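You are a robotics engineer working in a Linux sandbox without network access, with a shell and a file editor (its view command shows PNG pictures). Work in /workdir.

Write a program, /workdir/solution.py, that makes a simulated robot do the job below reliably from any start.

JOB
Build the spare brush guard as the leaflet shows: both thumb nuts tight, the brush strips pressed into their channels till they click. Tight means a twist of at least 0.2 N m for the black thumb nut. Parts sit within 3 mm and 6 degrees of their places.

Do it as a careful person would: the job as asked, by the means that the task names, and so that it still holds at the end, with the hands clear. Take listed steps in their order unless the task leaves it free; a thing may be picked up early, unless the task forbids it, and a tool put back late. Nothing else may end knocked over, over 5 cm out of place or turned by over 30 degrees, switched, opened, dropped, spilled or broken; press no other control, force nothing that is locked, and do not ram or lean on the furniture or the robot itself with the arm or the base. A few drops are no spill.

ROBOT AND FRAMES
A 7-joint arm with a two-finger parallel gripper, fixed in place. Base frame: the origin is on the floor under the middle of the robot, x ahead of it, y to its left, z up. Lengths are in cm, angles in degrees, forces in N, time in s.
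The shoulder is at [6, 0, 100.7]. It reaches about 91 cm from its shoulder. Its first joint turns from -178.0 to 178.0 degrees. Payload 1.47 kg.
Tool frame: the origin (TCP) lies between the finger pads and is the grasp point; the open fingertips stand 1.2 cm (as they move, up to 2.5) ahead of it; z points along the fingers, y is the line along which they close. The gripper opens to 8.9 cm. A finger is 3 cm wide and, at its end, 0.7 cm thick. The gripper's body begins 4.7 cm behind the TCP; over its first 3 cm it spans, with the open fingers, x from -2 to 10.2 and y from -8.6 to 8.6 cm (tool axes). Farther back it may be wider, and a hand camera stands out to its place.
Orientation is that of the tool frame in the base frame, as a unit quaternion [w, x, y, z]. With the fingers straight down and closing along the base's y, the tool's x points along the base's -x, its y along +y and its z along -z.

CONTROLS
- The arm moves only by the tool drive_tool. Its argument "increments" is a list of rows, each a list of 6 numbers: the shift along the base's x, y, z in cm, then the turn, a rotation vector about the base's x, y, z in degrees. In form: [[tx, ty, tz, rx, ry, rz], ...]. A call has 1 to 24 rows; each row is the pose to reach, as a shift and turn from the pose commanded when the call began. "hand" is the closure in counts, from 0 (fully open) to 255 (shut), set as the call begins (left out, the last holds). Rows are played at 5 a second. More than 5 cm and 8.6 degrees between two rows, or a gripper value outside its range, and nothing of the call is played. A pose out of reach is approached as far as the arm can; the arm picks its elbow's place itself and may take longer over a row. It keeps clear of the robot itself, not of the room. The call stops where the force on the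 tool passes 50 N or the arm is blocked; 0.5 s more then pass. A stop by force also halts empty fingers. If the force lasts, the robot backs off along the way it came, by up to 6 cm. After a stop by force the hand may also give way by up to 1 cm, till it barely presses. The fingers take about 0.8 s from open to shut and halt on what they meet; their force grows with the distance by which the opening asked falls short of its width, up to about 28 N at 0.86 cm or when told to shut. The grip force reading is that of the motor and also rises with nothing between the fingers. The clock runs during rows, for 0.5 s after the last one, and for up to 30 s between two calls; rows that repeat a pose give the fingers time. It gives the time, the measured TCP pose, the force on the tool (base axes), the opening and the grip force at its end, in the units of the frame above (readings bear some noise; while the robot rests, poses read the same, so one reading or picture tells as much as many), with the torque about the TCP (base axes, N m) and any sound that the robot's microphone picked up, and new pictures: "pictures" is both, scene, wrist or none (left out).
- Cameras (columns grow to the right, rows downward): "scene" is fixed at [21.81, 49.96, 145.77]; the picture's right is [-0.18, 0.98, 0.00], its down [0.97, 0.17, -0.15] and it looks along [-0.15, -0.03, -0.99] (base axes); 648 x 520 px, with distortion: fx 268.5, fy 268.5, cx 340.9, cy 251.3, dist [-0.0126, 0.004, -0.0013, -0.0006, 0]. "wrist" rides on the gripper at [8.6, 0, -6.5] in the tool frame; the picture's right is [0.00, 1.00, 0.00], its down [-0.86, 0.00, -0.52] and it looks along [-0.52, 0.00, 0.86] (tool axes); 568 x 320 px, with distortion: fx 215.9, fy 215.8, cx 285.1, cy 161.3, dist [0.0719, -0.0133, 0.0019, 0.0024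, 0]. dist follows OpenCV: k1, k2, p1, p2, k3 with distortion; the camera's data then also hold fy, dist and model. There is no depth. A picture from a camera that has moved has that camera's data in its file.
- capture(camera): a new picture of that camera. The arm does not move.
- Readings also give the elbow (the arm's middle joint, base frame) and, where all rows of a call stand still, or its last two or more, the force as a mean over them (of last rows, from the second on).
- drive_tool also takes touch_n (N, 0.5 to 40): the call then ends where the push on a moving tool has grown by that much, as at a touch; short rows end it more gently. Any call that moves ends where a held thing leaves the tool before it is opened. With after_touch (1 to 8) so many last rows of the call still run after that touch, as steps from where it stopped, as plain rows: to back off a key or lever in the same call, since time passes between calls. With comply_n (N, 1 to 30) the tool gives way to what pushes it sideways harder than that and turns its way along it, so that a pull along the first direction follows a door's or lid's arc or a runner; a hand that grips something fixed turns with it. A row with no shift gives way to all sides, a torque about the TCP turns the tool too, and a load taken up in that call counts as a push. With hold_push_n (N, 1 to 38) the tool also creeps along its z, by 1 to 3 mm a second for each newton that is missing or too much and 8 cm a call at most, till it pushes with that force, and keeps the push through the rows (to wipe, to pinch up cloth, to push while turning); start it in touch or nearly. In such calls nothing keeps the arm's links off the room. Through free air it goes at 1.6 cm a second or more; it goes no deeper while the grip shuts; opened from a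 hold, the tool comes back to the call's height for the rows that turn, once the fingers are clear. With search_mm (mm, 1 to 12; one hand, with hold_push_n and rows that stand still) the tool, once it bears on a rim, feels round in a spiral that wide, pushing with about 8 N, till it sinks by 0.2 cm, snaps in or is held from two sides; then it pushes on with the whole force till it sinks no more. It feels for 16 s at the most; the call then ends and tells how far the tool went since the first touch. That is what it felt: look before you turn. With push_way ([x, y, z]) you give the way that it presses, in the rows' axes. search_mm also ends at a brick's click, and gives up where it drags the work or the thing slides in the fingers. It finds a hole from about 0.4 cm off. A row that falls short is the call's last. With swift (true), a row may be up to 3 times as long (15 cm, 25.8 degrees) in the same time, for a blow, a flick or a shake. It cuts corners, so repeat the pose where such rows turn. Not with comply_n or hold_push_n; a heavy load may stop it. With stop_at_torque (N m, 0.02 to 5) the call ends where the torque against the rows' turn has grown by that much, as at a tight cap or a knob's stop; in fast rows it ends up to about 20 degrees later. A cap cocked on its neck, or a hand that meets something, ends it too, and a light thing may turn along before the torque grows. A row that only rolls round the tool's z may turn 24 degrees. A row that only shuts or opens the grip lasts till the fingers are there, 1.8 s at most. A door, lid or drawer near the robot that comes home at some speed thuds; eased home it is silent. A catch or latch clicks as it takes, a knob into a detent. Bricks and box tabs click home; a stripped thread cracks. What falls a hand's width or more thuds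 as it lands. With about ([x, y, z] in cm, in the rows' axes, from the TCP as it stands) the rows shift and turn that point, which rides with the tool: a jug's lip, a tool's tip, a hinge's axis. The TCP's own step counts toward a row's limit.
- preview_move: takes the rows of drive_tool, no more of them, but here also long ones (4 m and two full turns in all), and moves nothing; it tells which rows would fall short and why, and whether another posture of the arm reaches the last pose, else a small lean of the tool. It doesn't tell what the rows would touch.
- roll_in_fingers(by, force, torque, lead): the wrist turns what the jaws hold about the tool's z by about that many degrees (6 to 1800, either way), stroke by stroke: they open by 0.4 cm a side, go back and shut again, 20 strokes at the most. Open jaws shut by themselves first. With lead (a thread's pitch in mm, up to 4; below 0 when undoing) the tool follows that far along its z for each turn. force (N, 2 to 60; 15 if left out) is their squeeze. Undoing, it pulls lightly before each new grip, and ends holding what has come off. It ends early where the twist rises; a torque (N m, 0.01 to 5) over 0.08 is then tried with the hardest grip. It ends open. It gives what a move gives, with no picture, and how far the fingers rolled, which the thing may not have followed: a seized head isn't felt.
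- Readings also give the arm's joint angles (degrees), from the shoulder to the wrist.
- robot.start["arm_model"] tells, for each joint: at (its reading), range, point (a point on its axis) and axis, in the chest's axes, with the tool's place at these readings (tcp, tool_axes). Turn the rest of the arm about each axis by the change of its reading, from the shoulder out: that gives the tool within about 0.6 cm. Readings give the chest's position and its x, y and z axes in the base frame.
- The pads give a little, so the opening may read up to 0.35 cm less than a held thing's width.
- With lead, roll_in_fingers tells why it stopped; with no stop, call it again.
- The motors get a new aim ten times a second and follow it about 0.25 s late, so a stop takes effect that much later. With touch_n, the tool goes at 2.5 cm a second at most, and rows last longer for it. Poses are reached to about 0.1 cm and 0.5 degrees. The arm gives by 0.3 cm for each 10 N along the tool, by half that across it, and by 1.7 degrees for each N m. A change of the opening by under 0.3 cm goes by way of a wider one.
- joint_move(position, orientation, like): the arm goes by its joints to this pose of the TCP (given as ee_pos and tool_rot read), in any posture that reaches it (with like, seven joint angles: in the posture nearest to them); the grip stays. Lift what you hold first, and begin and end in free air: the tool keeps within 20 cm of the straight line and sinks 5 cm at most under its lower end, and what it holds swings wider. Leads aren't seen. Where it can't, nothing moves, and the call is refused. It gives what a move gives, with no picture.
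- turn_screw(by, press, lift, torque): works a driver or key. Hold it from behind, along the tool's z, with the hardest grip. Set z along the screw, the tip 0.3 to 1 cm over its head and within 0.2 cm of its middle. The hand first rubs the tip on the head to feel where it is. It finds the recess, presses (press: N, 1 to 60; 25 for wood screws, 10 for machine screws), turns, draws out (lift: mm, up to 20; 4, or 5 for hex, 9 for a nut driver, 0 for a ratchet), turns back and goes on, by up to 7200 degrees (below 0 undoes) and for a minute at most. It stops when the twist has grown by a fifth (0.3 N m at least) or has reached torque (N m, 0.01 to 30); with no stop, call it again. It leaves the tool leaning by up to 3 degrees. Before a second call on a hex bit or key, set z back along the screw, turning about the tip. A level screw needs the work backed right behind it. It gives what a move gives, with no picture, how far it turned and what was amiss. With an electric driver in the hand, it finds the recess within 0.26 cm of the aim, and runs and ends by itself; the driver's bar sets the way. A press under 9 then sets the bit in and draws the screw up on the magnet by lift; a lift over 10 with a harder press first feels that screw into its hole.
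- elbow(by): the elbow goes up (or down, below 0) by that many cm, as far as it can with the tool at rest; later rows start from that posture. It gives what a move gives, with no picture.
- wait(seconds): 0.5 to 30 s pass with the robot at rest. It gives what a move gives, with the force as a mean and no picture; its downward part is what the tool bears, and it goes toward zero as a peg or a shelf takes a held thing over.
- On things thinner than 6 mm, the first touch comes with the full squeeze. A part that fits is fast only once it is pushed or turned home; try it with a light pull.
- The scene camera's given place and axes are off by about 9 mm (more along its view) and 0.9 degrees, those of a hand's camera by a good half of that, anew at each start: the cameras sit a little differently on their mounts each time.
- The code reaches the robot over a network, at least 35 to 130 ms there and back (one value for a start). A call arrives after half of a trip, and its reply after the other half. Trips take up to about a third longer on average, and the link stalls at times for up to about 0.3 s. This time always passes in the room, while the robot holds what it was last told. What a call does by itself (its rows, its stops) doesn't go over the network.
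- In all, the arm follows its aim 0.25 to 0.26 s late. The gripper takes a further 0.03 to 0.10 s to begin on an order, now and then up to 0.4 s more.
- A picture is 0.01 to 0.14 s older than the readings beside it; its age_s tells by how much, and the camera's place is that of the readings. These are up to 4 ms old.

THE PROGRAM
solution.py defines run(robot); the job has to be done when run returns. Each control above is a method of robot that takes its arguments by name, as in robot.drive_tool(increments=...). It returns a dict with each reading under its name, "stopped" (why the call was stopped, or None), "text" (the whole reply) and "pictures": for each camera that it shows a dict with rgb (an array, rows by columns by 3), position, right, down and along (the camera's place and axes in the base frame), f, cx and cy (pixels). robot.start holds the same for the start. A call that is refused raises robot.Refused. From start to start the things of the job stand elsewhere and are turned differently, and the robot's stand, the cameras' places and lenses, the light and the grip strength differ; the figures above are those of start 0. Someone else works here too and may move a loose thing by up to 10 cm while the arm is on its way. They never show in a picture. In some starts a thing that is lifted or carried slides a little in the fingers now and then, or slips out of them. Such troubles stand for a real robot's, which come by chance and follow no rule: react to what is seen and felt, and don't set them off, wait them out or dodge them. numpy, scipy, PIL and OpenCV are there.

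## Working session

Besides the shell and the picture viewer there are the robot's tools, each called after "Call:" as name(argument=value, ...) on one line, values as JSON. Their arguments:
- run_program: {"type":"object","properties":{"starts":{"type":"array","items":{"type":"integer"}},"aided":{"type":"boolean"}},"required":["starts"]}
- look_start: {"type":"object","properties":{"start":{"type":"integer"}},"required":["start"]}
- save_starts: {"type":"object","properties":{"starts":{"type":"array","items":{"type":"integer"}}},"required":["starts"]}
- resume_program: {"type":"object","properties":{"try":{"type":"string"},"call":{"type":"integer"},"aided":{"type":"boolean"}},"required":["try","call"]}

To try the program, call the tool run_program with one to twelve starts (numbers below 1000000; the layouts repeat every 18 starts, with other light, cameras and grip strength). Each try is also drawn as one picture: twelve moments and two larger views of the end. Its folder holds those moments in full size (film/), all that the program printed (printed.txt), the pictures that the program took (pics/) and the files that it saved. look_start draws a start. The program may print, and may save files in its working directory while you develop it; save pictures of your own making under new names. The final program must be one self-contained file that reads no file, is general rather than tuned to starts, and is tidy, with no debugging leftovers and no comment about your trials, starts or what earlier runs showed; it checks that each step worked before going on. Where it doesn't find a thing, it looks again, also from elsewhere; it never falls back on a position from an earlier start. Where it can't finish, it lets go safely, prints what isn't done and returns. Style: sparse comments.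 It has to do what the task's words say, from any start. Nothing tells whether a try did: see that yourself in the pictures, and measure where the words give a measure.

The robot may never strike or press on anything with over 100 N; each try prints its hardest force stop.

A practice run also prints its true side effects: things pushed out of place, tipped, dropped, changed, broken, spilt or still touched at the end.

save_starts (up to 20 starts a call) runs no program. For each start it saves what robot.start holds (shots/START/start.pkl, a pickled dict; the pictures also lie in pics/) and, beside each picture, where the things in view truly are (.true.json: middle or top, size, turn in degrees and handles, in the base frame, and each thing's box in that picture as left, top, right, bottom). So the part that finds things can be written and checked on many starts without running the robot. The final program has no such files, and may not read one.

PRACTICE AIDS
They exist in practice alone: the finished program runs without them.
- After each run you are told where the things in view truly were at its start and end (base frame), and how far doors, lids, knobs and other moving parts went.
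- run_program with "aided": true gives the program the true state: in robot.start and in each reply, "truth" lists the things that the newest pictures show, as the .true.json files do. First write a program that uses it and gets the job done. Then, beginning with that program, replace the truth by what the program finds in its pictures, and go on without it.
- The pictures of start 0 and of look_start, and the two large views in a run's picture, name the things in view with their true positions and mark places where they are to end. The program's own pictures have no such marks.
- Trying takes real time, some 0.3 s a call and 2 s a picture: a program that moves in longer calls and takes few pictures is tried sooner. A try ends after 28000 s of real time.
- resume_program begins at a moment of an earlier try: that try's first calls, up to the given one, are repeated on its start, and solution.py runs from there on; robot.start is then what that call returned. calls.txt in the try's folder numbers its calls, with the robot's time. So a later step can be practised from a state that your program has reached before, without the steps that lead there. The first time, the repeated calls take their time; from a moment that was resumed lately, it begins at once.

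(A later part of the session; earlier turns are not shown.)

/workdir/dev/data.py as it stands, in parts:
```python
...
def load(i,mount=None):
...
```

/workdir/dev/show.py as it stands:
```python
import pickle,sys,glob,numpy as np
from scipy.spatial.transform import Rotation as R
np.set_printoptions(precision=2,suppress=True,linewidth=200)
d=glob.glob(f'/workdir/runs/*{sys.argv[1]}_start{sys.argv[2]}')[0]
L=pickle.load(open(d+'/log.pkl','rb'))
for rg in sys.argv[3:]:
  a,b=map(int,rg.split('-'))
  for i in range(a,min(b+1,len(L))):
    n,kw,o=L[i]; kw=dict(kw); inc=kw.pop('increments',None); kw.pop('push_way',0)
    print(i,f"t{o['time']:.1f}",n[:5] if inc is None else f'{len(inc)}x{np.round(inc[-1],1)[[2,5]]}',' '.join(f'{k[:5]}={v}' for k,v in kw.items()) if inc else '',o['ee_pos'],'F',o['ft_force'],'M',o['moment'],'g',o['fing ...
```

View /workdir/pics/a.png

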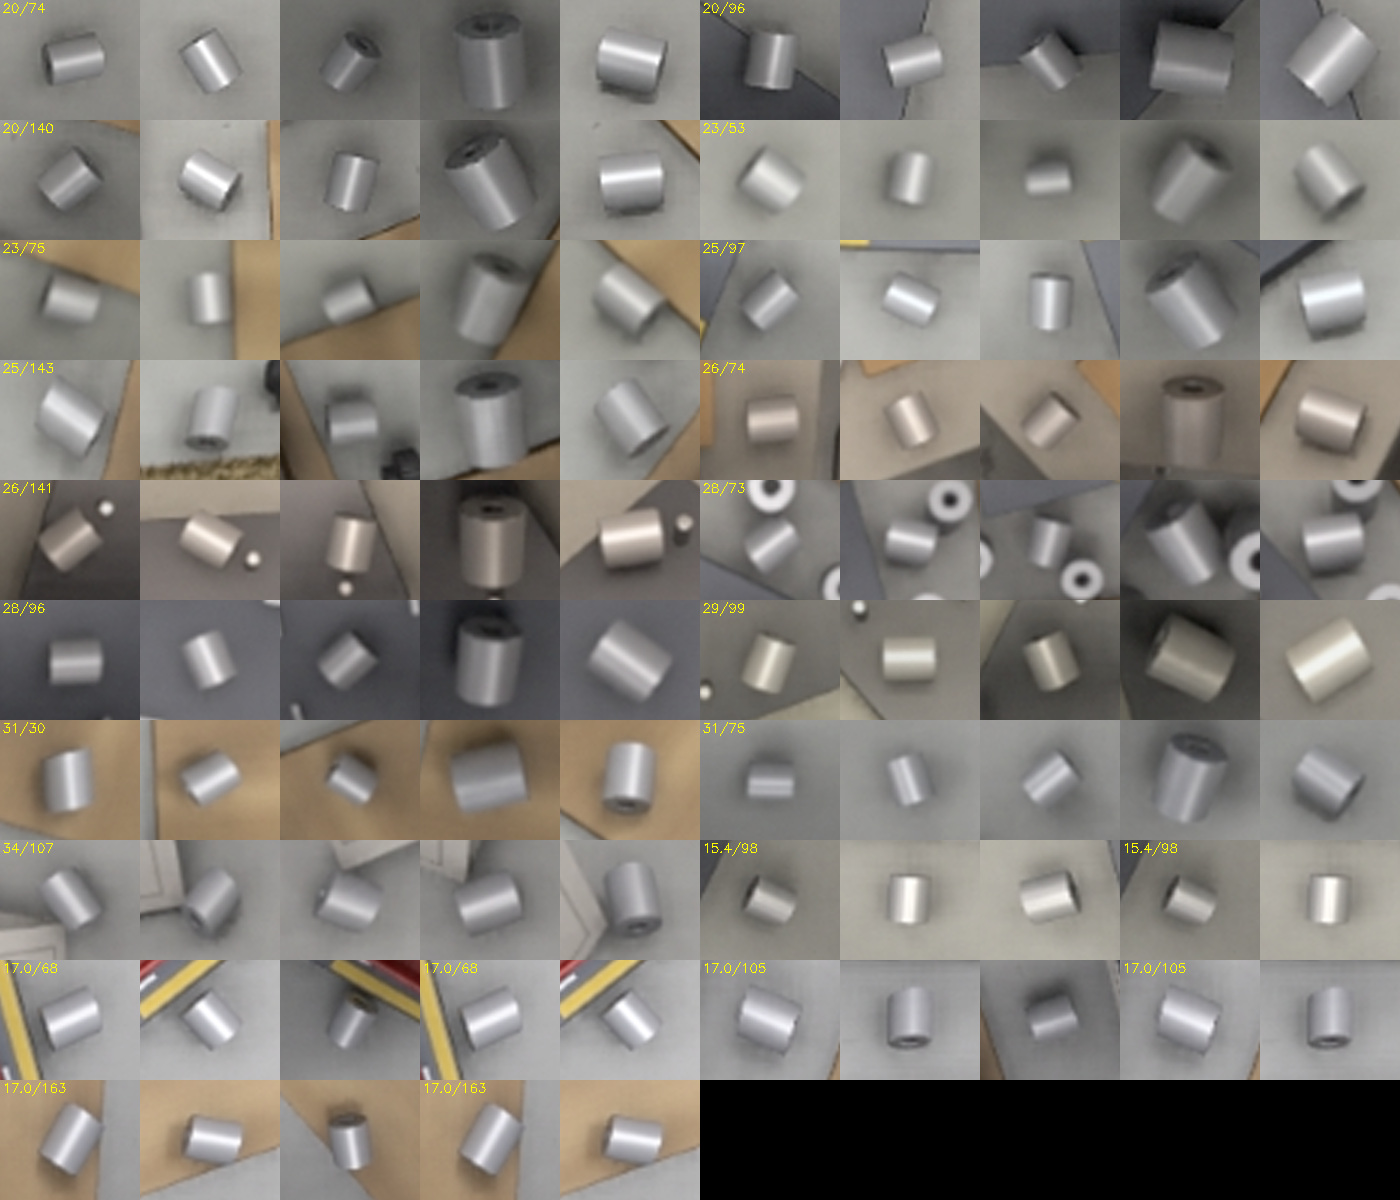

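View /workdir/runs/021_start37/film.png

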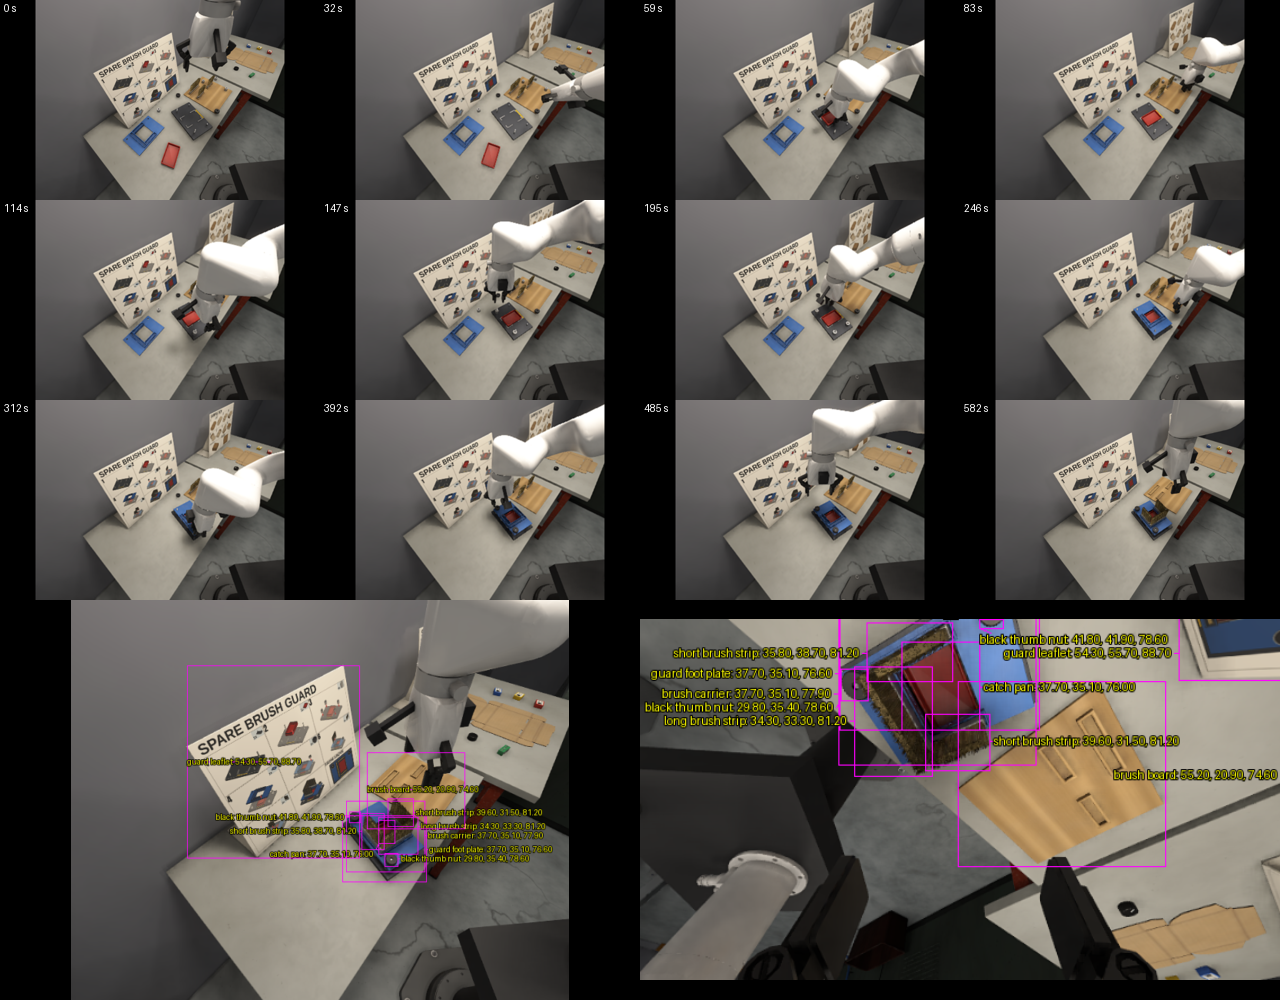

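```bash
cd /workdir && grep -h inspect runs/021_start{37,38,41,43}/notes.txt | cut -d' ' -f4- | sort | awk '{printf "%s | ", $0; if (NR%2==0) print ""}'; cat > dev/nuts.py <<'E'
import pickle,sys,glob,numpy as np
for d in sorted(glob.glob(f'/workdir/runs/*{sys.argv[1]}_start*')):
    L=pickle.load(open(d+'/log.pkl','rb')); out=[]; n=0
    for i,(nm,kw,o) in enumerate(L):
        if 'stop_at_torque' in kw:
            n+=1
            if o['stopped']: out.append(f"#{n}:{kw['stop_at_torque']:.2f}/{o['moment'][2]:.2f}"); g=o['gripper_force']
        elif o.get('heard'): out.append(f"[{i} {o['heard']}]")
    print(d.split('_')[-1],' '.join(out),'grip',g if out else '')
E
python dev/nuts.py 021
```

```text
brush carrier 0.84 [-0.01  0.   -0.05] 0.11 | brush carrier 0.91 [-0.   -0.   -0.03] 0.10 | 
brush carrier 0.91 [-0.01 -0.   -0.03] 0.17 | brush carrier 0.91 [-0.01 -0.   -0.06] 0.18 | 
catch pan 0.61 [-0.06  0.01 -0.24] 2.07 | catch pan 0.64 [-0.03  0.01 -0.02] 1.11 | 
catch pan 0.67 [-0.05  0.03 -0.26] 2.55 | catch pan 0.83 [-0.03  0.04 -0.14] 1.68 | 
long brush strip 0.70 [0.02 0.02 0.19] 1.32 | long brush strip 0.71 [ 0.02 -0.02  0.04] 0.64 | 
long brush strip 0.72 [-0.06  0.05 -0.02] 2.23 | long brush strip 0.73 [-0.12  0.   -0.05] 1.16 | 
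short brush strip 0.58 [0.02 0.05 0.  ] 1.89 | short brush strip 0.61 [ 0.03  0.04 -0.03] 1.63 | 
short brush strip 0.62 [-0.03 -0.04  0.  ] 2.94 | short brush strip 0.62 [0.03 0.06 0.07] 1.77 | 
short brush strip 0.62 [0.04 0.04 0.07] 1.45 | short brush strip 0.64 [-0.03 -0.01 -0.14] 0.98 | 
short brush strip 0.70 [-0.05 -0.03 -0.14] 0.85 | short brush strip 0.77 [ 0.04  0.05 -0.15] 2.63 | 
spacer sleeve 0.79 [ 0.02 -0.02 -0.07] 0.44 | spacer sleeve 0.81 [-0.04  0.02 -0.05] 0.61 | 
spacer sleeve 0.82 [ 0.02 -0.04 -0.14] 0.47 | spacer sleeve 0.82 [ 0.03  0.01 -0.02] 0.70 | 
spacer sleeve 0.82 [-0.    0.04 -0.03] 0.55 | spacer sleeve 0.82 [-0.04 -0.02  0.  ] 0.30 | 
spacer sleeve 0.83 [-0.01  0.03 -0.06] 0.41 | spacer sleeve 0.83 [-0.01 -0.03 -0.05] 0.43 | 
spacer sleeve 0.86 [ 0.02  0.01 -0.04] 0.62 | spacer sleeve 0.87 [ 0.01  0.03 -0.08] 0.67 | 
spacer sleeve 0.87 [ 0.03  0.03 -0.03] 0.12 | spacer sleeve 0.87 [-0.03  0.03 -0.03] 0.45 | 
spacer sleeve 0.88 [-0.02  0.04 -0.  ] 0.06 | spacer sleeve 0.90 [ 0.    0.04 -0.08] 0.32 | 
spacer sleeve 0.90 [-0.03  0.03 -0.03] 0.18 | spacer sleeve 0.93 [-0.   -0.02  0.03] 2.25 | 
thumb nut 0.76 [-0.13 -0.03 -0.07] 0.51 | thumb nut 0.79 [-0.03 -0.08 -0.06] 0.74 | 
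thumb nut 0.79 [-0.06  0.05 -0.03] 0.43 | thumb nut 0.80 [-0.03 -0.06 -0.04] 1.37 | 
thumb nut 0.81 [-0.01 -0.09 -0.14] 0.45 | thumb nut 0.81 [-0.07  0.01 -0.07] 1.06 | 
thumb nut 0.84 [-0.04 -0.06  0.02] 0.93 | thumb nut 0.85 [-0.04 -0.14 -0.23] 1.16 | 
start37 #8:0.26/-0.19 #9:0.26/-0.19 #17:0.26/-0.21 #18:0.26/-0.18 [252 snap] [267 snap] [282 snap] grip 27.9
start38 #18:0.26/-0.16 #19:0.26/-0.17 #38:0.26/-0.21 #39:0.26/-0.15 [341 snap] [357 snap] [375 snap] grip 28.4
start41 #73:0.26/-0.15 #74:0.26/-0.18 #82:0.26/-0.14 #83:0.26/-0.20 [510 snap] [526 snap] [545 snap] grip 27.6
start43 #8:0.26/-0.12 #9:0.26/-0.16 #29:0.26/-0.11 #30:0.26/-0.08 [295 snap] [310 snap] [329 snap] grip 27.6
```

Call:
run_program(starts=[36,39,40,42,44,45,46,47,48,49,50,51], aided=true)

```text
start 36: the program ran to its end; ended at 513 s after 269 calls; force stops 0; side effects: none; picture: runs/022_start36/film.png
truly, at the start (base frame, cm): guard foot plate middle [32.1, 41.3, 76.6], turned 9.0 degrees; catch pan middle [9.4, 49.8, 74.8], turned -11.0 degrees; spacer sleeve middle [63.1, 31.5, 75.0], turned -137.0 degrees; spacer sleeve middle [55.4, 9.8, 75.0], turned 133.0 degrees; spacer sleeve middle [62.2, 27.9, 74.9], turned 139.0 degrees; spacer sleeve middle [51.6, 11.5, 75.6], turned -25.0 degrees; brush carrier middle [18.2, 60.3, 74.7], turned -43.0 degrees; black thumb nut middle [32.7, 19.6, 74.8], turned -78.0 degrees; black thumb nut middle [43.2, 27.7, 75.4], turned -121.0 degrees; long brush strip middle [51.0, 32.5, 77.9], turned -133.0 degrees; short brush strip middle [46.3, 29.6, 77.9], turned -43.0 degrees; short brush strip middle [54.3, 22.1, 77.9], turned -43.0 degrees; brush board middle [48.6, 24.0, 74.6], turned -43.0 degrees; connector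 middle [61.9, -13.8, 74.8], turned -57.0 degrees; moulded knob middle [70.0, -6.4, 74.8], turned -5.0 degrees
truly, at the end (base frame, cm): guard foot plate middle [32.1, 41.3, 76.6], turned 9.0 degrees; catch pan middle [32.1, 41.3, 76.0], turned 9.0 degrees; brush carrier middle [32.1, 41.3, 77.9], turned 9.0 degrees; black thumb nut middle [24.7, 44.2, 78.6], turned -114.0 degrees; black thumb nut middle [43.2, 27.7, 75.4], turned -121.0 degrees; long brush strip middle [51.0, 32.5, 77.9], turned -133.0 degrees; short brush strip middle [46.3, 29.6, 77.9], turned -43.0 degrees; short brush strip middle [54.3, 22.1, 77.9], turned -43.0 degrees; brush board middle [48.6, 24.0, 74.6], turned -43.0 degrees; guard leaflet middle [49.2, 54.3, 88.7], turned -44.0 degrees
truly, parts that move: sample box left back ear turns from 90 (shut) to 0 (open) degrees: 0 at the start, 0 to 0 on the way, 0 at the end; sample box left lid wing turns from 90 (shut) to 0 (open) degrees: 0 at the start, 0 to 0 on the way, 0 at the end
196 t386 thumb nut is not where it was
205 t401 thumb nut is not where it was
214 t417 thumb nut is not where it was
223 t432 thumb nut is not where it was
232 t448 thumb nut is not where it was
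241 t464 thumb nut is not where it was
250 t479 thumb nut is not where it was
259 t495 thumb nut is not where it was
268 t510 thumb nut is not where it was
Stopped, because the thumb nut is not where it was. Not done: thumb nut, long brush strip, short brush strip, short brush strip.
real 515 cpu 27

start 39: the program ran to its end; ended at 644 s after 355 calls; force stops 0; side effects: none; picture: runs/022_start39/film.png
truly, at the start (base frame, cm): guard foot plate middle [27.2, 46.5, 76.6], turned -122.0 degrees; catch pan middle [9.0, 49.9, 74.8], turned -74.0 degrees; spacer sleeve middle [45.6, 16.2, 75.6], turned -142.0 degrees; spacer sleeve middle [38.9, 26.3, 75.6], turned 109.0 degrees; spacer sleeve middle [33.5, 29.5, 75.0], turned -90.0 degrees; spacer sleeve middle [59.1, 33.4, 74.9], turned -49.0 degrees; brush carrier middle [14.2, 63.7, 74.7], turned -40.0 degrees; black thumb nut middle [20.7, 33.5, 74.8], turned 0.0 degrees; black thumb nut middle [43.2, 10.0, 74.8], turned 127.0 degrees; long brush strip middle [52.3, 33.6, 77.9], turned -136.0 degrees; short brush strip middle [47.4, 31.0, 77.9], turned -46.0 degrees; short brush strip middle [55.1, 23.1, 77.9], turned -46.0 degrees; brush board middle [49.5, 25.3, 74.6], turned -46.0 degrees; connector middle [58.3, -10.2, 74.8], turned -57.0 degrees; moulded knob middle [66.5, -2.8, 74.8], turned -5.0 degrees
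truly, at the end (base frame, cm): guard foot plate middle [27.2, 46.5, 76.6], turned -122.0 degrees; catch pan middle [27.2, 46.5, 76.0], turned -122.0 degrees; brush carrier middle [27.3, 46.5, 77.9], turned -122.0 degrees; black thumb nut middle [27.0, 38.6, 78.6], turned -30.0 degrees; black thumb nut middle [34.3, 50.1, 78.6], turned 54.0 degrees; long brush strip middle [29.3, 49.8, 81.2], turned -122.0 degrees; short brush strip middle [23.8, 48.7, 81.2], turned 58.0 degrees; short brush strip middle [30.7, 44.3, 81.2], turned 58.0 degrees; guard leaflet middle [46.4, 56.2, 88.7], turned -47.0 degrees; brush board middle [49.5, 25.3, 74.6], turned -46.0 degrees
truly, parts that move: sample box left back ear turns from 90 (shut) to 0 (open) degrees: 0 at the start, 0 to 0 on the way, 0 at the end; sample box left lid wing turns from 90 (shut) to 0 (open) degrees: 0 at the start, 0 to 0 on the way, 0 at the end; sample box left side turns from 90 (shut) to 0 (open) degrees: 0 at the start, 0 to 0 on the way, 0 at the end
The brush guard is built.
real 649 cpu 28

start 40: the program ran to its end; ended at 790 s after 499 calls; force stops 0; side effects: none; picture: runs/022_start40/film.png
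truly, at the start (base frame, cm): guard foot plate middle [39.8, 38.1, 76.6], turned -140.0 degrees; catch pan middle [9.7, 52.3, 74.8], turned -57.0 degrees; spacer sleeve middle [21.8, 35.5, 75.0], turned 54.0 degrees; spacer sleeve middle [27.4, 28.3, 75.0], turned -3.0 degrees; spacer sleeve middle [23.0, 41.5, 75.0], turned 112.0 degrees; spacer sleeve middle [54.7, 7.1, 74.9], turned -137.0 degrees; brush carrier middle [23.3, 56.9, 74.7], turned 130.0 degrees; black thumb nut middle [58.0, 30.2, 74.8], turned 118.0 degrees; black thumb nut middle [41.2, 14.6, 75.4], turned -148.0 degrees; long brush strip middle [51.9, 28.3, 77.9], turned -133.0 degrees; short brush strip middle [47.2, 25.5, 77.9], turned -43.0 degrees; short brush strip middle [55.2, 17.9, 77.9], turned -43.0 degrees; brush board middle [49.5, 19.9, 74.6], turned -43.0 degrees; connector middle [61.9, -13.8, 74.8], turned -57.0 degrees; moulded knob middle [70.0, -6.4, 74.8], turned -5.0 degrees; sample box left side middle [72.4, -18.5, 74.1], turned to 0.0 degrees (shut 90.0, open 0.0)
truly, at the end (base frame, cm): guard foot plate middle [39.8, 38.0, 76.6], turned -140.0 degrees; catch pan middle [39.8, 38.1, 76.0], turned 39.0 degrees; brush carrier middle [39.7, 38.1, 77.9], turned -140.0 degrees; black thumb nut middle [37.1, 30.6, 78.6], turned -170.0 degrees; black thumb nut middle [47.6, 39.3, 78.6], turned 172.0 degrees; long brush strip middle [42.7, 40.6, 81.2], turned -141.0 degrees; short brush strip middle [37.1, 41.2, 81.2], turned 40.0 degrees; short brush strip middle [42.3, 34.9, 81.2], turned 40.0 degrees; guard leaflet middle [52.1, 51.2, 88.7], turned -46.0 degrees; brush board middle [49.4, 19.9, 74.6], turned -43.0 degrees
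truly, parts that move: sample box left side turns from 90 (shut) to 0 (open) degrees: 0 at the start, 0 to 0 on the way, 0 at the end; sample box left back ear turns from 90 (shut) to 0 (open) degrees: 0 at the start, 0 to 0 on the way, 0 at the end
105 t208 spacer sleeve is not where it was
The brush guard is built.
real 805 cpu 33

start 42: the program crashed; ended at 638 s after 330 calls; force stops 0; side effects: none; picture: runs/022_start42/film.png
truly, at the start (base frame, cm): guard foot plate middle [33.8, 35.7, 76.6], turned 61.0 degrees; catch pan middle [12.2, 36.8, 74.8], turned 141.0 degrees; spacer sleeve middle [52.6, -2.1, 75.0], turned -75.0 degrees; spacer sleeve middle [42.4, 27.1, 75.0], turned -130.0 degrees; spacer sleeve middle [63.6, 16.6, 75.0], turned -90.0 degrees; spacer sleeve middle [19.7, 30.1, 75.0], turned -91.0 degrees; brush carrier middle [15.9, 52.7, 74.7], turned 119.0 degrees; black thumb nut middle [31.5, 13.5, 75.3], turned -134.0 degrees; black thumb nut middle [72.5, 16.9, 74.8], turned 1.0 degrees; long brush strip middle [50.7, 20.6, 77.9], turned -135.0 degrees; short brush strip middle [46.0, 17.9, 77.9], turned -45.0 degrees; short brush strip middle [53.8, 10.2, 77.9], turned -45.0 degrees; guard leaflet middle [49.4, 46.6, 88.7], turned -45.0 degrees
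truly, at the end (base frame, cm): guard foot plate middle [30.2, 38.3, 76.6], turned 61.0 degrees; catch pan middle [30.2, 38.2, 76.0], turned 61.0 degrees; spacer sleeve middle [23.4, 34.3, 76.2], turned -89.0 degrees; brush carrier middle [30.2, 38.3, 77.9], turned 61.0 degrees; black thumb nut middle [29.9, 46.2, 78.6], turned 17.0 degrees; black thumb nut middle [23.4, 34.2, 78.6], turned 19.0 degrees; long brush strip middle [23.0, 47.1, 77.3], turned -88.0 degrees; short brush strip middle [46.0, 17.9, 77.9], turned -45.0 degrees; short brush strip middle [53.8, 10.2, 77.9], turned -45.0 degrees; guard leaflet middle [49.4, 46.6, 88.7], turned -45.0 degrees
truly, parts that move: sample box left side turns from 90 (shut) to 0 (open) degrees: 0 at the start, 0 to 0 on the way, 0 at the end; sample box left lid wing turns from 90 (shut) to 0 (open) degrees: 0 at the start, 0 to 0 on the way, 0 at the end; sample box left back ear turns from 90 (shut) to 0 (open) degrees: 0 at the start, 0 to 0 on the way, 0 at the end
319 t615 long brush strip did not go home
real 699 cpu 21
Traceback (most recent call last):
  File "solution.py", line 1533, in run
    try: _run(r)
         ~~~~^^^
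  File "solution.py", line 1451, in run
    builder.build()
    ~~~~~~~~~~~~~^^
  File "solution.py", line 1430, in build
    self.fill(seat)
    ~~~~~~~~~^^^^^^
  File "solution.py", line 1498, in fill
    try: return super().fill(seat)
                ~~~~~~~~~~~~^^^^^^
  File "solution.py", line 1410, in fill
    self.search(seat.kind)
    ~~~~~~~~~~~^^^^^^^^^^^
  File "solution.py", line 1150, in search
    self.rescan(place)
    ~~~~~~~~~~~^^^^^^^
  File "solution.py", line 1141, in rescan
    self.discover(views)
    ~~~~~~~~~~~~~^^^^^^^
  File "solution.py", line 1051, in discover
    found = [recognise([kind], p, ground.height(p), views, self.things) for p in places[:5]]
             ~~~~~~~~~^^^^^^^^^^^^^^^^^^^^^^^^^^^^^^^^^^^^^^^^^^^^^^^^^
  File "solution.py", line 716, in recognise
    found = [(thing, likeness(thing, views, things, freedom(0.5, yaw=8), reaches), weight) for weight, thing in guesses[:4]]
                     ~~~~~~~~^^^^^^^^^^^^^^^^^^^^^^^^^^^^^^^^^^^^^^^^^^^^^^^^^^^^
  File "solution.py", line 695, in likeness
    share = min(share, 1.3 * colour_share(thing, views, things))
                             ~~~~~~~~~~~~^^^^^^^^^^^^^^^^^^^^^^
  File "solution.py", line 687, in colour_share
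    hits = np.concatenate([sample(v.colour(colour), pixels) for v, pixels in zip(views, seen)])
ValueError: need at least one array to concatenate

start 44: the program crashed; ended at 763 s after 386 calls; force stops 1, the hardest at 56 N; side effects: none; picture: runs/022_start44/film.png
truly, at the start (base frame, cm): guard foot plate middle [45.1, 35.0, 76.6], turned 43.0 degrees; catch pan middle [26.5, 39.1, 74.8], turned 139.0 degrees; spacer sleeve middle [52.0, 23.8, 75.6], turned -50.0 degrees; spacer sleeve middle [47.2, 10.4, 75.0], turned 119.0 degrees; spacer sleeve middle [57.3, 11.6, 75.6], turned -39.0 degrees; spacer sleeve middle [52.9, 7.2, 75.0], turned -109.0 degrees; brush carrier middle [32.9, 53.2, 74.7], turned -45.0 degrees; black thumb nut middle [58.5, 32.8, 74.8], turned 88.0 degrees; black thumb nut middle [72.7, 25.8, 74.8], turned 19.0 degrees; long brush strip middle [62.8, 25.3, 77.9], turned -135.0 degrees; short brush strip middle [58.0, 22.6, 77.9], turned -45.0 degrees; short brush strip middle [65.8, 14.8, 77.9], turned -45.0 degrees; guard leaflet middle [55.7, 54.6, 88.7], turned -46.0 degrees; brush board middle [60.1, 17.0, 74.6], turned -45.0 degrees
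truly, at the end (base frame, cm): guard foot plate middle [41.2, 41.0, 76.6], turned 68.0 degrees; catch pan middle [41.2, 41.0, 76.0], turned -112.0 degrees; spacer sleeve middle [42.3, 33.1, 76.2], turned -21.0 degrees; spacer sleeve middle [40.1, 48.8, 76.2], turned 99.0 degrees; spacer sleeve middle [34.9, 36.2, 76.2], turned -1.0 degrees; brush carrier middle [41.2, 40.9, 77.9], turned 68.0 degrees; black thumb nut middle [34.9, 36.2, 78.6], turned 83.0 degrees; black thumb nut middle [40.1, 48.8, 78.6], turned 20.0 degrees; long brush strip middle [27.6, 46.9, 77.3], turned -45.0 degrees; short brush strip middle [41.2, 44.1, 78.7], turned -3.0 degrees; short brush strip middle [32.9, 44.4, 75.2], turned 68.0 degrees; guard leaflet middle [55.7, 54.6, 88.7], turned -46.0 degrees
truly, parts that move: sample box left side turns from 90 (shut) to 0 (open) degrees: 0 at the start, 0 to 0 on the way, 0 at the end
323 t609  row 18: the force on the tool passed its limit at 56 N (the 
335 t634 short brush strip is not where it was
358 t696 short brush strip did not go home
380 t753 short brush strip did not go home
real 776 cpu 31
Traceback (most recent call last):
  File "solution.py", line 1533, in run
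    try: _run(r)
         ~~~~^^^
  File "solution.py", line 1451, in run
    builder.build()
    ~~~~~~~~~~~~~^^
  File "solution.py", line 1428, in build
    self.recover(regrip=failures % 2 == 0)
    ~~~~~~~~~~~~^^^^^^^^^^^^^^^^^^^^^^^^^^
  File "solution.py", line 1501, in recover
    try: return super().recover(regrip)
                ~~~~~~~~~~~~~~~^^^^^^^^
  File "solution.py", line 1419, in recover
    self.rescan(at(self.arm.tool))
    ~~~~~~~~~~~^^^^^^^^^^^^^^^^^^^
  File "solution.py", line 1141, in rescan
    self.discover(views)
    ~~~~~~~~~~~~~^^^^^^^
  File "solution.py", line 1051, in discover
    found = [recognise([kind], p, ground.height(p), views, self.things) for p in places[:5]]
             ~~~~~~~~~^^^^^^^^^^^^^^^^^^^^^^^^^^^^^^^^^^^^^^^^^^^^^^^^^
  File "solution.py", line 716, in recognise
    found = [(thing, likeness(thing, views, things, freedom(0.5, yaw=8), reaches), weight) for weight, thing in guesses[:4]]
                     ~~~~~~~~^^^^^^^^^^^^^^^^^^^^^^^^^^^^^^^^^^^^^^^^^^^^^^^^^^^^
  File "solution.py", line 695, in likeness
    share = min(share, 1.3 * colour_share(thing, views, things))
                             ~~~~~~~~~~~~^^^^^^^^^^^^^^^^^^^^^^
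  File "solution.py", line 687, in colour_share
    hits = np.concatenate([sample(v.colour(colour), pixels) for v, pixels in zip(views, seen)])
ValueError: need at least one array to concatenate

start 45: the program ran to its end; ended at 901 s after 567 calls; force stops 0; side effects: none; picture: runs/022_start45/film.png
truly, at the start (base frame, cm): guard foot plate middle [45.7, 48.5, 76.6], turned -52.0 degrees; catch pan middle [24.5, 48.9, 74.8], turned 135.0 degrees; spacer sleeve middle [28.8, 39.0, 75.0], turned 166.0 degrees; spacer sleeve middle [38.3, 40.7, 75.0], turned 26.0 degrees; spacer sleeve middle [72.9, 31.5, 75.0], turned 155.0 degrees; spacer sleeve middle [59.3, 15.0, 75.6], turned -9.0 degrees; brush carrier middle [28.3, 65.9, 74.7], turned -47.0 degrees; black thumb nut middle [61.8, 20.1, 75.4], turned -66.0 degrees; black thumb nut middle [38.4, 33.3, 74.8], turned -91.0 degrees; long brush strip middle [59.2, 35.9, 77.9], turned -135.0 degrees; short brush strip middle [54.4, 33.2, 77.9], turned -45.0 degrees; short brush strip middle [62.2, 25.5, 77.9], turned -45.0 degrees
truly, at the end (base frame, cm): guard foot plate middle [45.6, 48.1, 76.6], turned -56.0 degrees; catch pan middle [45.6, 48.1, 76.0], turned 124.0 degrees; brush carrier middle [45.7, 48.1, 77.9], turned -56.0 degrees; black thumb nut middle [52.8, 44.7, 78.6], turned -111.0 degrees; black thumb nut middle [45.1, 55.9, 78.6], turned 20.0 degrees; long brush strip middle [43.5, 51.3, 81.2], turned -56.0 degrees; short brush strip middle [42.3, 45.8, 81.2], turned -56.0 degrees; short brush strip middle [49.1, 50.4, 81.2], turned -56.0 degrees; guard leaflet middle [49.8, 67.1, 88.7], turned -43.0 degrees; brush board middle [56.6, 27.6, 74.6], turned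 -45.0 degrees
truly, parts that move: sample box left back ear turns from 90 (shut) to 0 (open) degrees: 0 at the start, 0 to 0 on the way, 0 at the end; sample box left lid wing turns from 90 (shut) to 0 (open) degrees: 0 at the start, 0 to 0 on the way, 0 at the end
The brush guard is built.
real 939 cpu 22

start 46: the program ran to its end; ended at 645 s after 345 calls; force stops 0; side effects: none; picture: runs/022_start46/film.png
truly, at the start (base frame, cm): guard foot plate middle [32.2, 49.9, 76.6], turned 54.0 degrees; catch pan middle [8.8, 54.2, 74.8], turned 83.0 degrees; spacer sleeve middle [34.4, 29.8, 75.6], turned -74.0 degrees; spacer sleeve middle [50.2, 22.9, 75.6], turned 0.0 degrees; spacer sleeve middle [36.6, 39.7, 75.0], turned 159.0 degrees; spacer sleeve middle [25.7, 33.3, 75.0], turned 137.0 degrees; brush carrier middle [19.9, 65.7, 74.7], turned -99.0 degrees; black thumb nut middle [33.1, 25.0, 74.8], turned 138.0 degrees; black thumb nut middle [38.5, 21.7, 74.8], turned 162.0 degrees; long brush strip middle [48.6, 39.5, 77.9], turned -135.0 degrees; short brush strip middle [43.8, 36.8, 77.9], turned -45.0 degrees; short brush strip middle [51.6, 29.0, 77.9], turned -45.0 degrees; brush board middle [46.0, 31.1, 74.6], turned -45.0 degrees; connector middle [58.3, -3.2, 74.8], turned -57.0 degrees; moulded knob middle [66.5, 4.3, 74.8], turned -5.0 degrees
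truly, at the end (base frame, cm): guard foot plate middle [32.2, 49.9, 76.6], turned 54.0 degrees; catch pan middle [32.2, 49.9, 76.0], turned 53.0 degrees; brush carrier middle [32.2, 49.9, 77.9], turned 53.0 degrees; black thumb nut middle [24.9, 46.8, 78.6], turned 129.0 degrees; black thumb nut middle [33.0, 57.7, 78.6], turned 103.0 degrees; long brush strip middle [29.8, 46.8, 81.2], turned -127.0 degrees; short brush strip middle [35.5, 47.5, 81.2], turned 53.0 degrees; short brush strip middle [28.9, 52.4, 81.2], turned 53.0 degrees; guard leaflet middle [45.8, 64.3, 88.7], turned -45.0 degrees; brush board middle [45.9, 31.1, 74.6], turned -45.0 degrees
truly, parts that move: sample box left lid wing turns from 90 (shut) to 0 (open) degrees: 0 at the start, 0 to 0 on the way, 0 at the end
38 t78 spacer sleeve is not where it was
The brush guard is built.
real 648 cpu 27

start 47: the program ran to its end; ended at 640 s after 323 calls; force stops 0; side effects: none; picture: runs/022_start47/film.png
truly, at the start (base frame, cm): guard foot plate middle [42.2, 43.1, 76.6], turned -173.0 degrees; catch pan middle [20.8, 61.5, 74.8], turned 46.0 degrees; spacer sleeve middle [53.2, 52.2, 75.0], turned -152.0 degrees; spacer sleeve middle [50.9, 32.3, 75.0], turned 143.0 degrees; spacer sleeve middle [66.5, 19.1, 75.6], turned -127.0 degrees; spacer sleeve middle [49.3, 22.9, 75.0], turned 60.0 degrees; brush carrier middle [32.3, 65.8, 74.7], turned 124.0 degrees; black thumb nut middle [69.2, 14.1, 74.8], turned 128.0 degrees; black thumb nut middle [64.6, 44.4, 74.8], turned 55.0 degrees; long brush strip middle [66.3, 35.9, 77.9], turned -135.0 degrees; short brush strip middle [61.5, 33.2, 77.9], turned -45.0 degrees; short brush strip middle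 [69.3, 25.5, 77.9], turned -45.0 degrees
truly, at the end (base frame, cm): guard foot plate middle [42.2, 43.0, 76.6], turned -173.0 degrees; catch pan middle [42.2, 43.0, 76.0], turned 7.0 degrees; spacer sleeve middle [35.0, 46.1, 76.2], turned -160.0 degrees; brush carrier middle [42.3, 42.9, 77.9], turned -173.0 degrees; black thumb nut middle [49.4, 39.8, 78.6], turned 119.0 degrees; black thumb nut middle [35.9, 38.2, 78.6], turned 67.0 degrees; long brush strip middle [46.1, 43.4, 81.2], turned -173.0 degrees; short brush strip middle [41.8, 47.0, 81.2], turned 7.0 degrees; short brush strip middle [42.8, 38.8, 81.2], turned 7.0 degrees; guard leaflet middle [61.0, 63.0, 88.7], turned -45.0 degrees; brush board middle [63.6, 27.5, 74.6], turned -45.0 degrees
truly, parts that move: sample box left back ear turns from 90 (shut) to 0 (open) degrees: 0 at the start, 0 to 0 on the way, 0 at the end; sample box left side turns from 90 (shut) to 0 (open) degrees: 0 at the start, 0 to 0 on the way, 0 at the end
40 t77 spacer sleeve is not where it was
49 t93 spacer sleeve is not where it was
58 t108 spacer sleeve is not where it was
67 t124 spacer sleeve is not where it was
76 t140 spacer sleeve is not where it was
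The brush guard is built.
real 602 cpu 27

start 48: the program ran to its end; ended at 662 s after 361 calls; force stops 0; side effects: none; picture: runs/022_start48/film.png
truly, at the start (base frame, cm): guard foot plate middle [37.4, 53.3, 76.6], turned -132.0 degrees; catch pan middle [24.9, 59.8, 74.8], turned -105.0 degrees; spacer sleeve middle [64.4, 31.7, 75.6], turned -90.0 degrees; spacer sleeve middle [45.2, 43.8, 75.0], turned -20.0 degrees; spacer sleeve middle [43.5, 26.9, 75.6], turned 80.0 degrees; spacer sleeve middle [45.7, 19.3, 75.0], turned 17.0 degrees; brush carrier middle [17.6, 73.5, 74.7], turned -136.0 degrees; black thumb nut middle [50.7, 51.0, 74.8], turned -58.0 degrees; black thumb nut middle [53.4, 16.3, 75.4], turned 138.0 degrees; long brush strip middle [55.7, 39.5, 77.9], turned -135.0 degrees; short brush strip middle [50.9, 36.8, 77.9], turned -45.0 degrees; short brush strip middle [58.7, 29.0, 77.9], turned -45.0 degrees; brush board middle [53.0, 31.1, 74.6], turned -45.0 degrees; guard leaflet middle [53.6, 63.2, 88.7], turned -44.0 degrees
truly, at the end (base frame, cm): guard foot plate middle [37.5, 53.3, 76.6], turned -132.0 degrees; catch pan middle [37.4, 53.2, 76.0], turned -132.0 degrees; brush carrier middle [37.5, 53.3, 77.9], turned -132.0 degrees; black thumb nut middle [35.8, 45.5, 78.6], turned -19.0 degrees; black thumb nut middle [45.0, 55.6, 78.6], turned 74.0 degrees; long brush strip middle [40.1, 56.2, 81.2], turned -132.0 degrees; short brush strip middle [34.5, 56.0, 81.2], turned 48.0 degrees; short brush strip middle [40.6, 50.5, 81.2], turned 47.0 degrees; guard leaflet middle [53.6, 63.2, 88.7], turned -44.0 degrees; brush board middle [53.0, 31.1, 74.6], turned -45.0 degrees
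truly, parts that move: sample box left side turns from 90 (shut) to 0 (open) degrees: 0 at the start, 0 to 0 on the way, 0 at the end
The brush guard is built.
real 654 cpu 22

start 49: the program ran to its end; ended at 553 s after 286 calls; force stops 0; side effects: none; picture: runs/022_start49/film.png
truly, at the start (base frame, cm): guard foot plate middle [32.1, 32.4, 76.6], turned -144.0 degrees; catch pan middle [6.7, 45.9, 74.8], turned 55.0 degrees; spacer sleeve middle [18.6, 34.7, 75.0], turned 170.0 degrees; spacer sleeve middle [14.0, 34.0, 75.0], turned -46.0 degrees; spacer sleeve middle [42.9, 3.7, 75.0], turned 147.0 degrees; spacer sleeve middle [33.8, 12.6, 75.0], turned -151.0 degrees; brush carrier middle [16.7, 54.7, 74.7], turned 136.0 degrees; black thumb nut middle [32.1, 50.4, 74.8], turned -180.0 degrees; black thumb nut middle [36.6, 16.2, 75.4], turned 111.0 degrees; long brush strip middle [50.2, 26.9, 77.9], turned -131.0 degrees; short brush strip middle [45.6, 23.9, 77.9], turned -41.0 degrees; short brush strip middle [53.8, 16.6, 77.9], turned -41.0 degrees; brush board middle [48.1, 18.4, 74.6], turned -41.0 degrees; moulded knob middle [66.5, -9.9, 74.8], turned -5.0 degrees; connector middle [58.3, -17.3, 74.8], turned -57.0 degrees
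truly, at the end (base frame, cm): guard foot plate middle [32.1, 32.4, 76.6], turned -144.0 degrees; catch pan middle [32.1, 32.4, 76.0], turned 36.0 degrees; brush carrier middle [32.1, 32.5, 77.9], turned -144.0 degrees; black thumb nut middle [28.9, 25.2, 78.6], turned 88.0 degrees; black thumb nut middle [39.9, 33.1, 78.6], turned 89.0 degrees; long brush strip middle [35.3, 34.7, 81.2], turned -144.0 degrees; short brush strip middle [29.7, 35.8, 81.2], turned 36.0 degrees; short brush strip middle [34.5, 29.1, 81.2], turned 36.0 degrees; guard leaflet middle [46.0, 50.5, 88.7], turned -45.0 degrees; brush board middle [48.1, 18.4, 74.6], turned -41.0 degrees
truly, parts that move: sample box left side turns from 90 (shut) to 0 (open) degrees: 0 at the start, 0 to 0 on the way, 0 at the end
The brush guard is built.
real 583 cpu 21

start 50: the program ran to its end; ended at 873 s after 587 calls; force stops 0; side effects: none; picture: runs/022_start50/film.png
truly, at the start (base frame, cm): guard foot plate middle [42.1, 46.2, 76.6], turned -52.0 degrees; catch pan middle [13.2, 51.8, 74.8], turned 73.0 degrees; spacer sleeve middle [26.0, 41.9, 75.0], turned -77.0 degrees; spacer sleeve middle [30.7, 34.6, 75.0], turned 64.0 degrees; spacer sleeve middle [56.1, 15.4, 75.6], turned -165.0 degrees; spacer sleeve middle [63.0, 33.5, 75.0], turned -141.0 degrees; brush carrier middle [26.9, 60.2, 74.7], turned -56.0 degrees; black thumb nut middle [36.2, 31.4, 74.8], turned -21.0 degrees; black thumb nut middle [44.5, 24.2, 75.4], turned 155.0 degrees; long brush strip middle [54.7, 30.0, 77.9], turned -134.0 degrees; short brush strip middle [49.9, 27.2, 77.9], turned -44.0 degrees; short brush strip middle [57.8, 19.6, 77.9], turned -44.0 degrees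; guard leaflet middle [52.6, 58.3, 88.7], turned -45.0 degrees; brush board middle [52.1, 21.6, 74.6], turned -44.0 degrees
truly, at the end (base frame, cm): guard foot plate middle [42.1, 45.9, 76.6], turned -54.0 degrees; catch pan middle [42.1, 45.9, 76.0], turned -53.0 degrees; brush carrier middle [42.1, 45.9, 77.9], turned -54.0 degrees; black thumb nut middle [41.3, 53.8, 78.6], turned 76.0 degrees; black thumb nut middle [49.3, 42.8, 78.6], turned 88.0 degrees; long brush strip middle [39.8, 49.1, 81.2], turned -55.0 degrees; short brush strip middle [38.7, 43.5, 81.2], turned -54.0 degrees; short brush strip middle [45.4, 48.3, 81.2], turned -54.0 degrees; guard leaflet middle [52.6, 58.3, 88.7], turned -45.0 degrees; brush board middle [52.1, 21.6, 74.6], turned -44.0 degrees
truly, parts that move: sample box left back ear turns from 90 (shut) to 0 (open) degrees: 0 at the start, 0 to 0 on the way, 0 at the end
The brush guard is built.
real 952 cpu 22

start 51: the program crashed; ended at 659 s after 439 calls; force stops 0; side effects: none; picture: runs/022_start51/film.png
truly, at the start (base frame, cm): guard foot plate middle [45.7, 49.2, 76.6], turned -53.0 degrees; catch pan middle [30.8, 42.8, 74.8], turned -155.0 degrees; spacer sleeve middle [43.3, 22.7, 74.9], turned 133.0 degrees; spacer sleeve middle [60.2, 43.6, 75.0], turned -89.0 degrees; spacer sleeve middle [41.4, 34.4, 75.0], turned -138.0 degrees; spacer sleeve middle [67.3, 34.6, 75.0], turned 133.0 degrees; brush carrier middle [27.2, 62.7, 74.7], turned -55.0 degrees; black thumb nut middle [75.0, 33.5, 74.8], turned -124.0 degrees; black thumb nut middle [35.1, 32.0, 74.8], turned -50.0 degrees; long brush strip middle [59.6, 34.9, 77.9], turned -134.0 degrees; short brush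 strip middle [54.9, 32.1, 77.9], turned -44.0 degrees; short brush strip middle [62.8, 24.5, 77.9], turned -44.0 degrees
truly, at the end (base frame, cm): guard foot plate middle [45.7, 49.2, 76.6], turned -53.0 degrees; catch pan middle [45.7, 49.2, 76.0], turned 127.0 degrees; brush carrier middle [45.7, 49.3, 77.9], turned -53.0 degrees; black thumb nut middle [64.7, 27.9, 75.4], turned 57.0 degrees; black thumb nut middle [44.8, 57.1, 78.6], turned -7.0 degrees; long brush strip middle [59.6, 34.9, 77.9], turned -134.0 degrees; short brush strip middle [54.9, 32.1, 77.9], turned -44.0 degrees; short brush strip middle [62.8, 24.5, 77.9], turned -44.0 degrees; brush board middle [57.1, 26.5, 74.6], turned -44.0 degrees; guard leaflet middle [59.1, 58.7, 88.7], turned -46.0 degrees; moulded knob middle [77.1, 0.7, 74.8], turned -5.0 degrees
truly, parts that move: sample box left lid wing turns from 90 (shut) to 0 (open) degrees: 0 at the start, 0 to 0 on the way, 0 at the end
91 t198 spacer sleeve is not in the fingers
431 t646  row 12: the held thing left the tool; the commanded pose is 
real 729 cpu 31
Traceback (most recent call last):
  File "solution.py", line 1533, in run
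    try: _run(r)
         ~~~~^^^
  File "solution.py", line 1451, in run
    builder.build()
    ~~~~~~~~~~~~~^^
  File "solution.py", line 1428, in build
    self.recover(regrip=failures % 2 == 0)
    ~~~~~~~~~~~~^^^^^^^^^^^^^^^^^^^^^^^^^^
  File "solution.py", line 1501, in recover
    try: return super().recover(regrip)
                ~~~~~~~~~~~~~~~^^^^^^^^
  File "solution.py", line 1419, in recover
    self.rescan(at(self.arm.tool))
    ~~~~~~~~~~~^^^^^^^^^^^^^^^^^^^
  File "solution.py", line 1141, in rescan
    self.discover(views)
    ~~~~~~~~~~~~~^^^^^^^
  File "solution.py", line 1058, in discover
    found = [recognise([SLEEVE, NUT], p, ground.height(p), views, self.things) for p in places[:14]]
             ~~~~~~~~~^^^^^^^^^^^^^^^^^^^^^^^^^^^^^^^^^^^^^^^^^^^^^^^^^^^^^^^^
  File "solution.py", line 716, in recognise
    found = [(thing, likeness(thing, views, things, freedom(0.5, yaw=8), reaches), weight) for weight, thing in guesses[:4]]
                     ~~~~~~~~^^^^^^^^^^^^^^^^^^^^^^^^^^^^^^^^^^^^^^^^^^^^^^^^^^^^
  File "solution.py", line 695, in likeness
    share = min(share, 1.3 * colour_share(thing, views, things))
                             ~~~~~~~~~~~~^^^^^^^^^^^^^^^^^^^^^^
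  File "solution.py", line 687, in colour_share
    hits = np.concatenate([sample(v.colour(colour), pixels) for v, pixels in zip(views, seen)])
ValueError: need at least one array to concatenate
```

```bash
cd /workdir && echo 42; grep -n "there \(foot\|brush\)" runs/022_start42/notes.txt | awk '{ if ($0 ~ /False/) print }'; tail -22 runs/022_start42/notes.txt | cut -c1-170; python dev/show.py 22 42 303-320
```

```text
42
85:324 t625  there brush carrier False [0. 0.] 0.10 266
187 t384 fill 7
187 t384 plan thumb nut 9.72 [ 30.42  14.63  77.23 -21.07 -21.36 135.39] stop None
189 t388  there thumb nut True [-0.04 -0.01] 0.87 60
192 t393 fill 7
194 t400  in hand [-0.04 -0.02  0.03] [ 0.    0.45 -0.  ] (array([0.82]), array([34.]))
194 t400  there brush carrier True [-0.01 -0.  ] 0.99 109
199 t408 fill 7
205 t419  there brush carrier True [0.01 0.07] 0.92 117
256 t496  there brush carrier True [-0.03 -0.02] 0.94 116
301 t564  there brush carrier True [-0.01 -0.04] 0.89 249
301 t564 inspect thumb nut 0.81 [ 0.04 -0.02  0.02] 0.66
301 t564 fill 8
301 t564 plan long brush strip 3.71 [ 50.71  20.65  78.19   0.     0.   -44.51] stop None
305 t571  there long brush strip True [0. 0.] 0.76 58
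308 t577 fill 8
309 t581  in hand [0. 0. 0.] [0. 0. 0.] (array([0.]), array([12.]))
309 t581  there brush carrier True [ 0.01 -0.01] 0.89 112
315 t606  in hand [0. 0. 0.] [0. 0. 0.] (array([0.08]), array([12.]))
319 t615 TROUBLE the long brush strip did not go home
324 t625  there brush carrier False [0. 0.] 0.10 266
324 t625 fill 8
330 t638  there brush carrier True [ 0.02 -0.01] 0.86 311
303 t566.3 2x[ 3.2 -0. ]  [33.42, 42.84, 100.94] F [0.7, 0.1, 0.8] M [0.0, -0.05, 0.01] g 8.84   
304 t569.4 joint  [50.69, 20.61, 92.84] F [-1.0, -0.4, 0.0] M [0.0, 0.01, 0.01] g 8.84   
305 t571.0 5x[-7.7  0. ] hand=155 pictu=wrist [50.75, 20.67, 84.99] F [0.9, 0.8, 0.8] M [-0.06, -0.02, 0.0] g 3.48   
306 t575.0 17x[-6.9  0. ] touch=4 hand=198 [50.64, 20.69, 78.2] F [0.3, 0.1, 0.7] M [0.01, -0.04, 0.03] g 1.97   
307 t576.2 1x[0. 0.] hand=255 [50.74, 20.65, 78.18] F [-0.7, 0.7, -1.5] M [0.04, -0.01, 0.01] g 1.02   
308 t577.3 2x[1.2 0. ]  [50.7, 20.63, 79.36] F [-0.2, 0.6, -0.2] M [-0.01, -0.02, -0.01] g 1.02   
309 t581.1 15x[ 4.1 16.2] pictu=wrist [32.12, 32.33, 84.19] F [3.1, -1.6, 10.3] M [-0.29, -0.52, -0.02] g 1.17   
310 t582.2 4x[-0.9 -0. ] touch=3 [32.03, 32.38, 84.21] F [-0.7, -0.2, 1.0] M [-0.08, 0.02, -0.01] g 1.17 in row 2: the force on the tool changed by  
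311 t583.4 21x[-3.  0.] touch=3.5 [32.07, 32.39, 84.21] F [0.1, 0.6, 1.0] M [-0.02, -0.02, 0.01] g 1.17 in row 3: the force on the tool changed by  
312 t600.6 3x[0. 0.] hold_=25 searc=4 [32.21, 32.8, 84.16] F [2.6, -1.0, 8.2] M [-0.31, -0.29, -0.04] g 1.17   [0.15, 0.37, -0.01]
313 t601.6 5x[-0.5  0. ] touch=2 [32.1, 32.81, 84.19] F [0.5, -0.2, 0.7] M [-0.04, -0.05, 0.01] g 1.17 in row 2: the force on the tool changed by  
314 t602.6 2x[-0.7  0. ] touch=15 [32.1, 32.86, 84.14] F [-3.9, -2.7, 13.8] M [-0.42, -0.27, -0.2] g 1.17   
315 t606.5 15x[-2.9 30.8] pictu=wrist [17.11, 47.01, 80.48] F [0.7, -0.9, -0.8] M [0.03, 0.05, -0.01] g 1.11   
316 t607.4 1x[0. 0.]  [17.12, 46.99, 80.49] F [0.4, 0.4, -0.7] M [0.02, 0.01, 0.0] g 1.11   
317 t612.0 21x[-3.1  0. ] touch=2.5 [17.15, 46.99, 77.93] F [-0.5, 0.0, -0.4] M [0.0, -0.03, -0.04] g 1.11 in row 19: the force on the tool changed b  
318 t613.0 1x[ 0. -0.] hand=194 [17.15, 46.99, 77.93] F [-0.4, -0.3, -0.1] M [-0.01, -0.01, 0.01] g 2.16   
319 t615.3 8x[ 7.8 -0. ]  [17.15, 46.97, 85.75] F [-0.1, 0.3, 0.2] M [0.0, 0.0, -0.02] g 2.16   
320 t617.4 7x[9.  6.3] hand=0 pictu=wrist [14.67, 46.71, 94.77] F [-0.5, 0.5, -0.2] M [0.0, -0.01, -0.03] g 8.9   
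```

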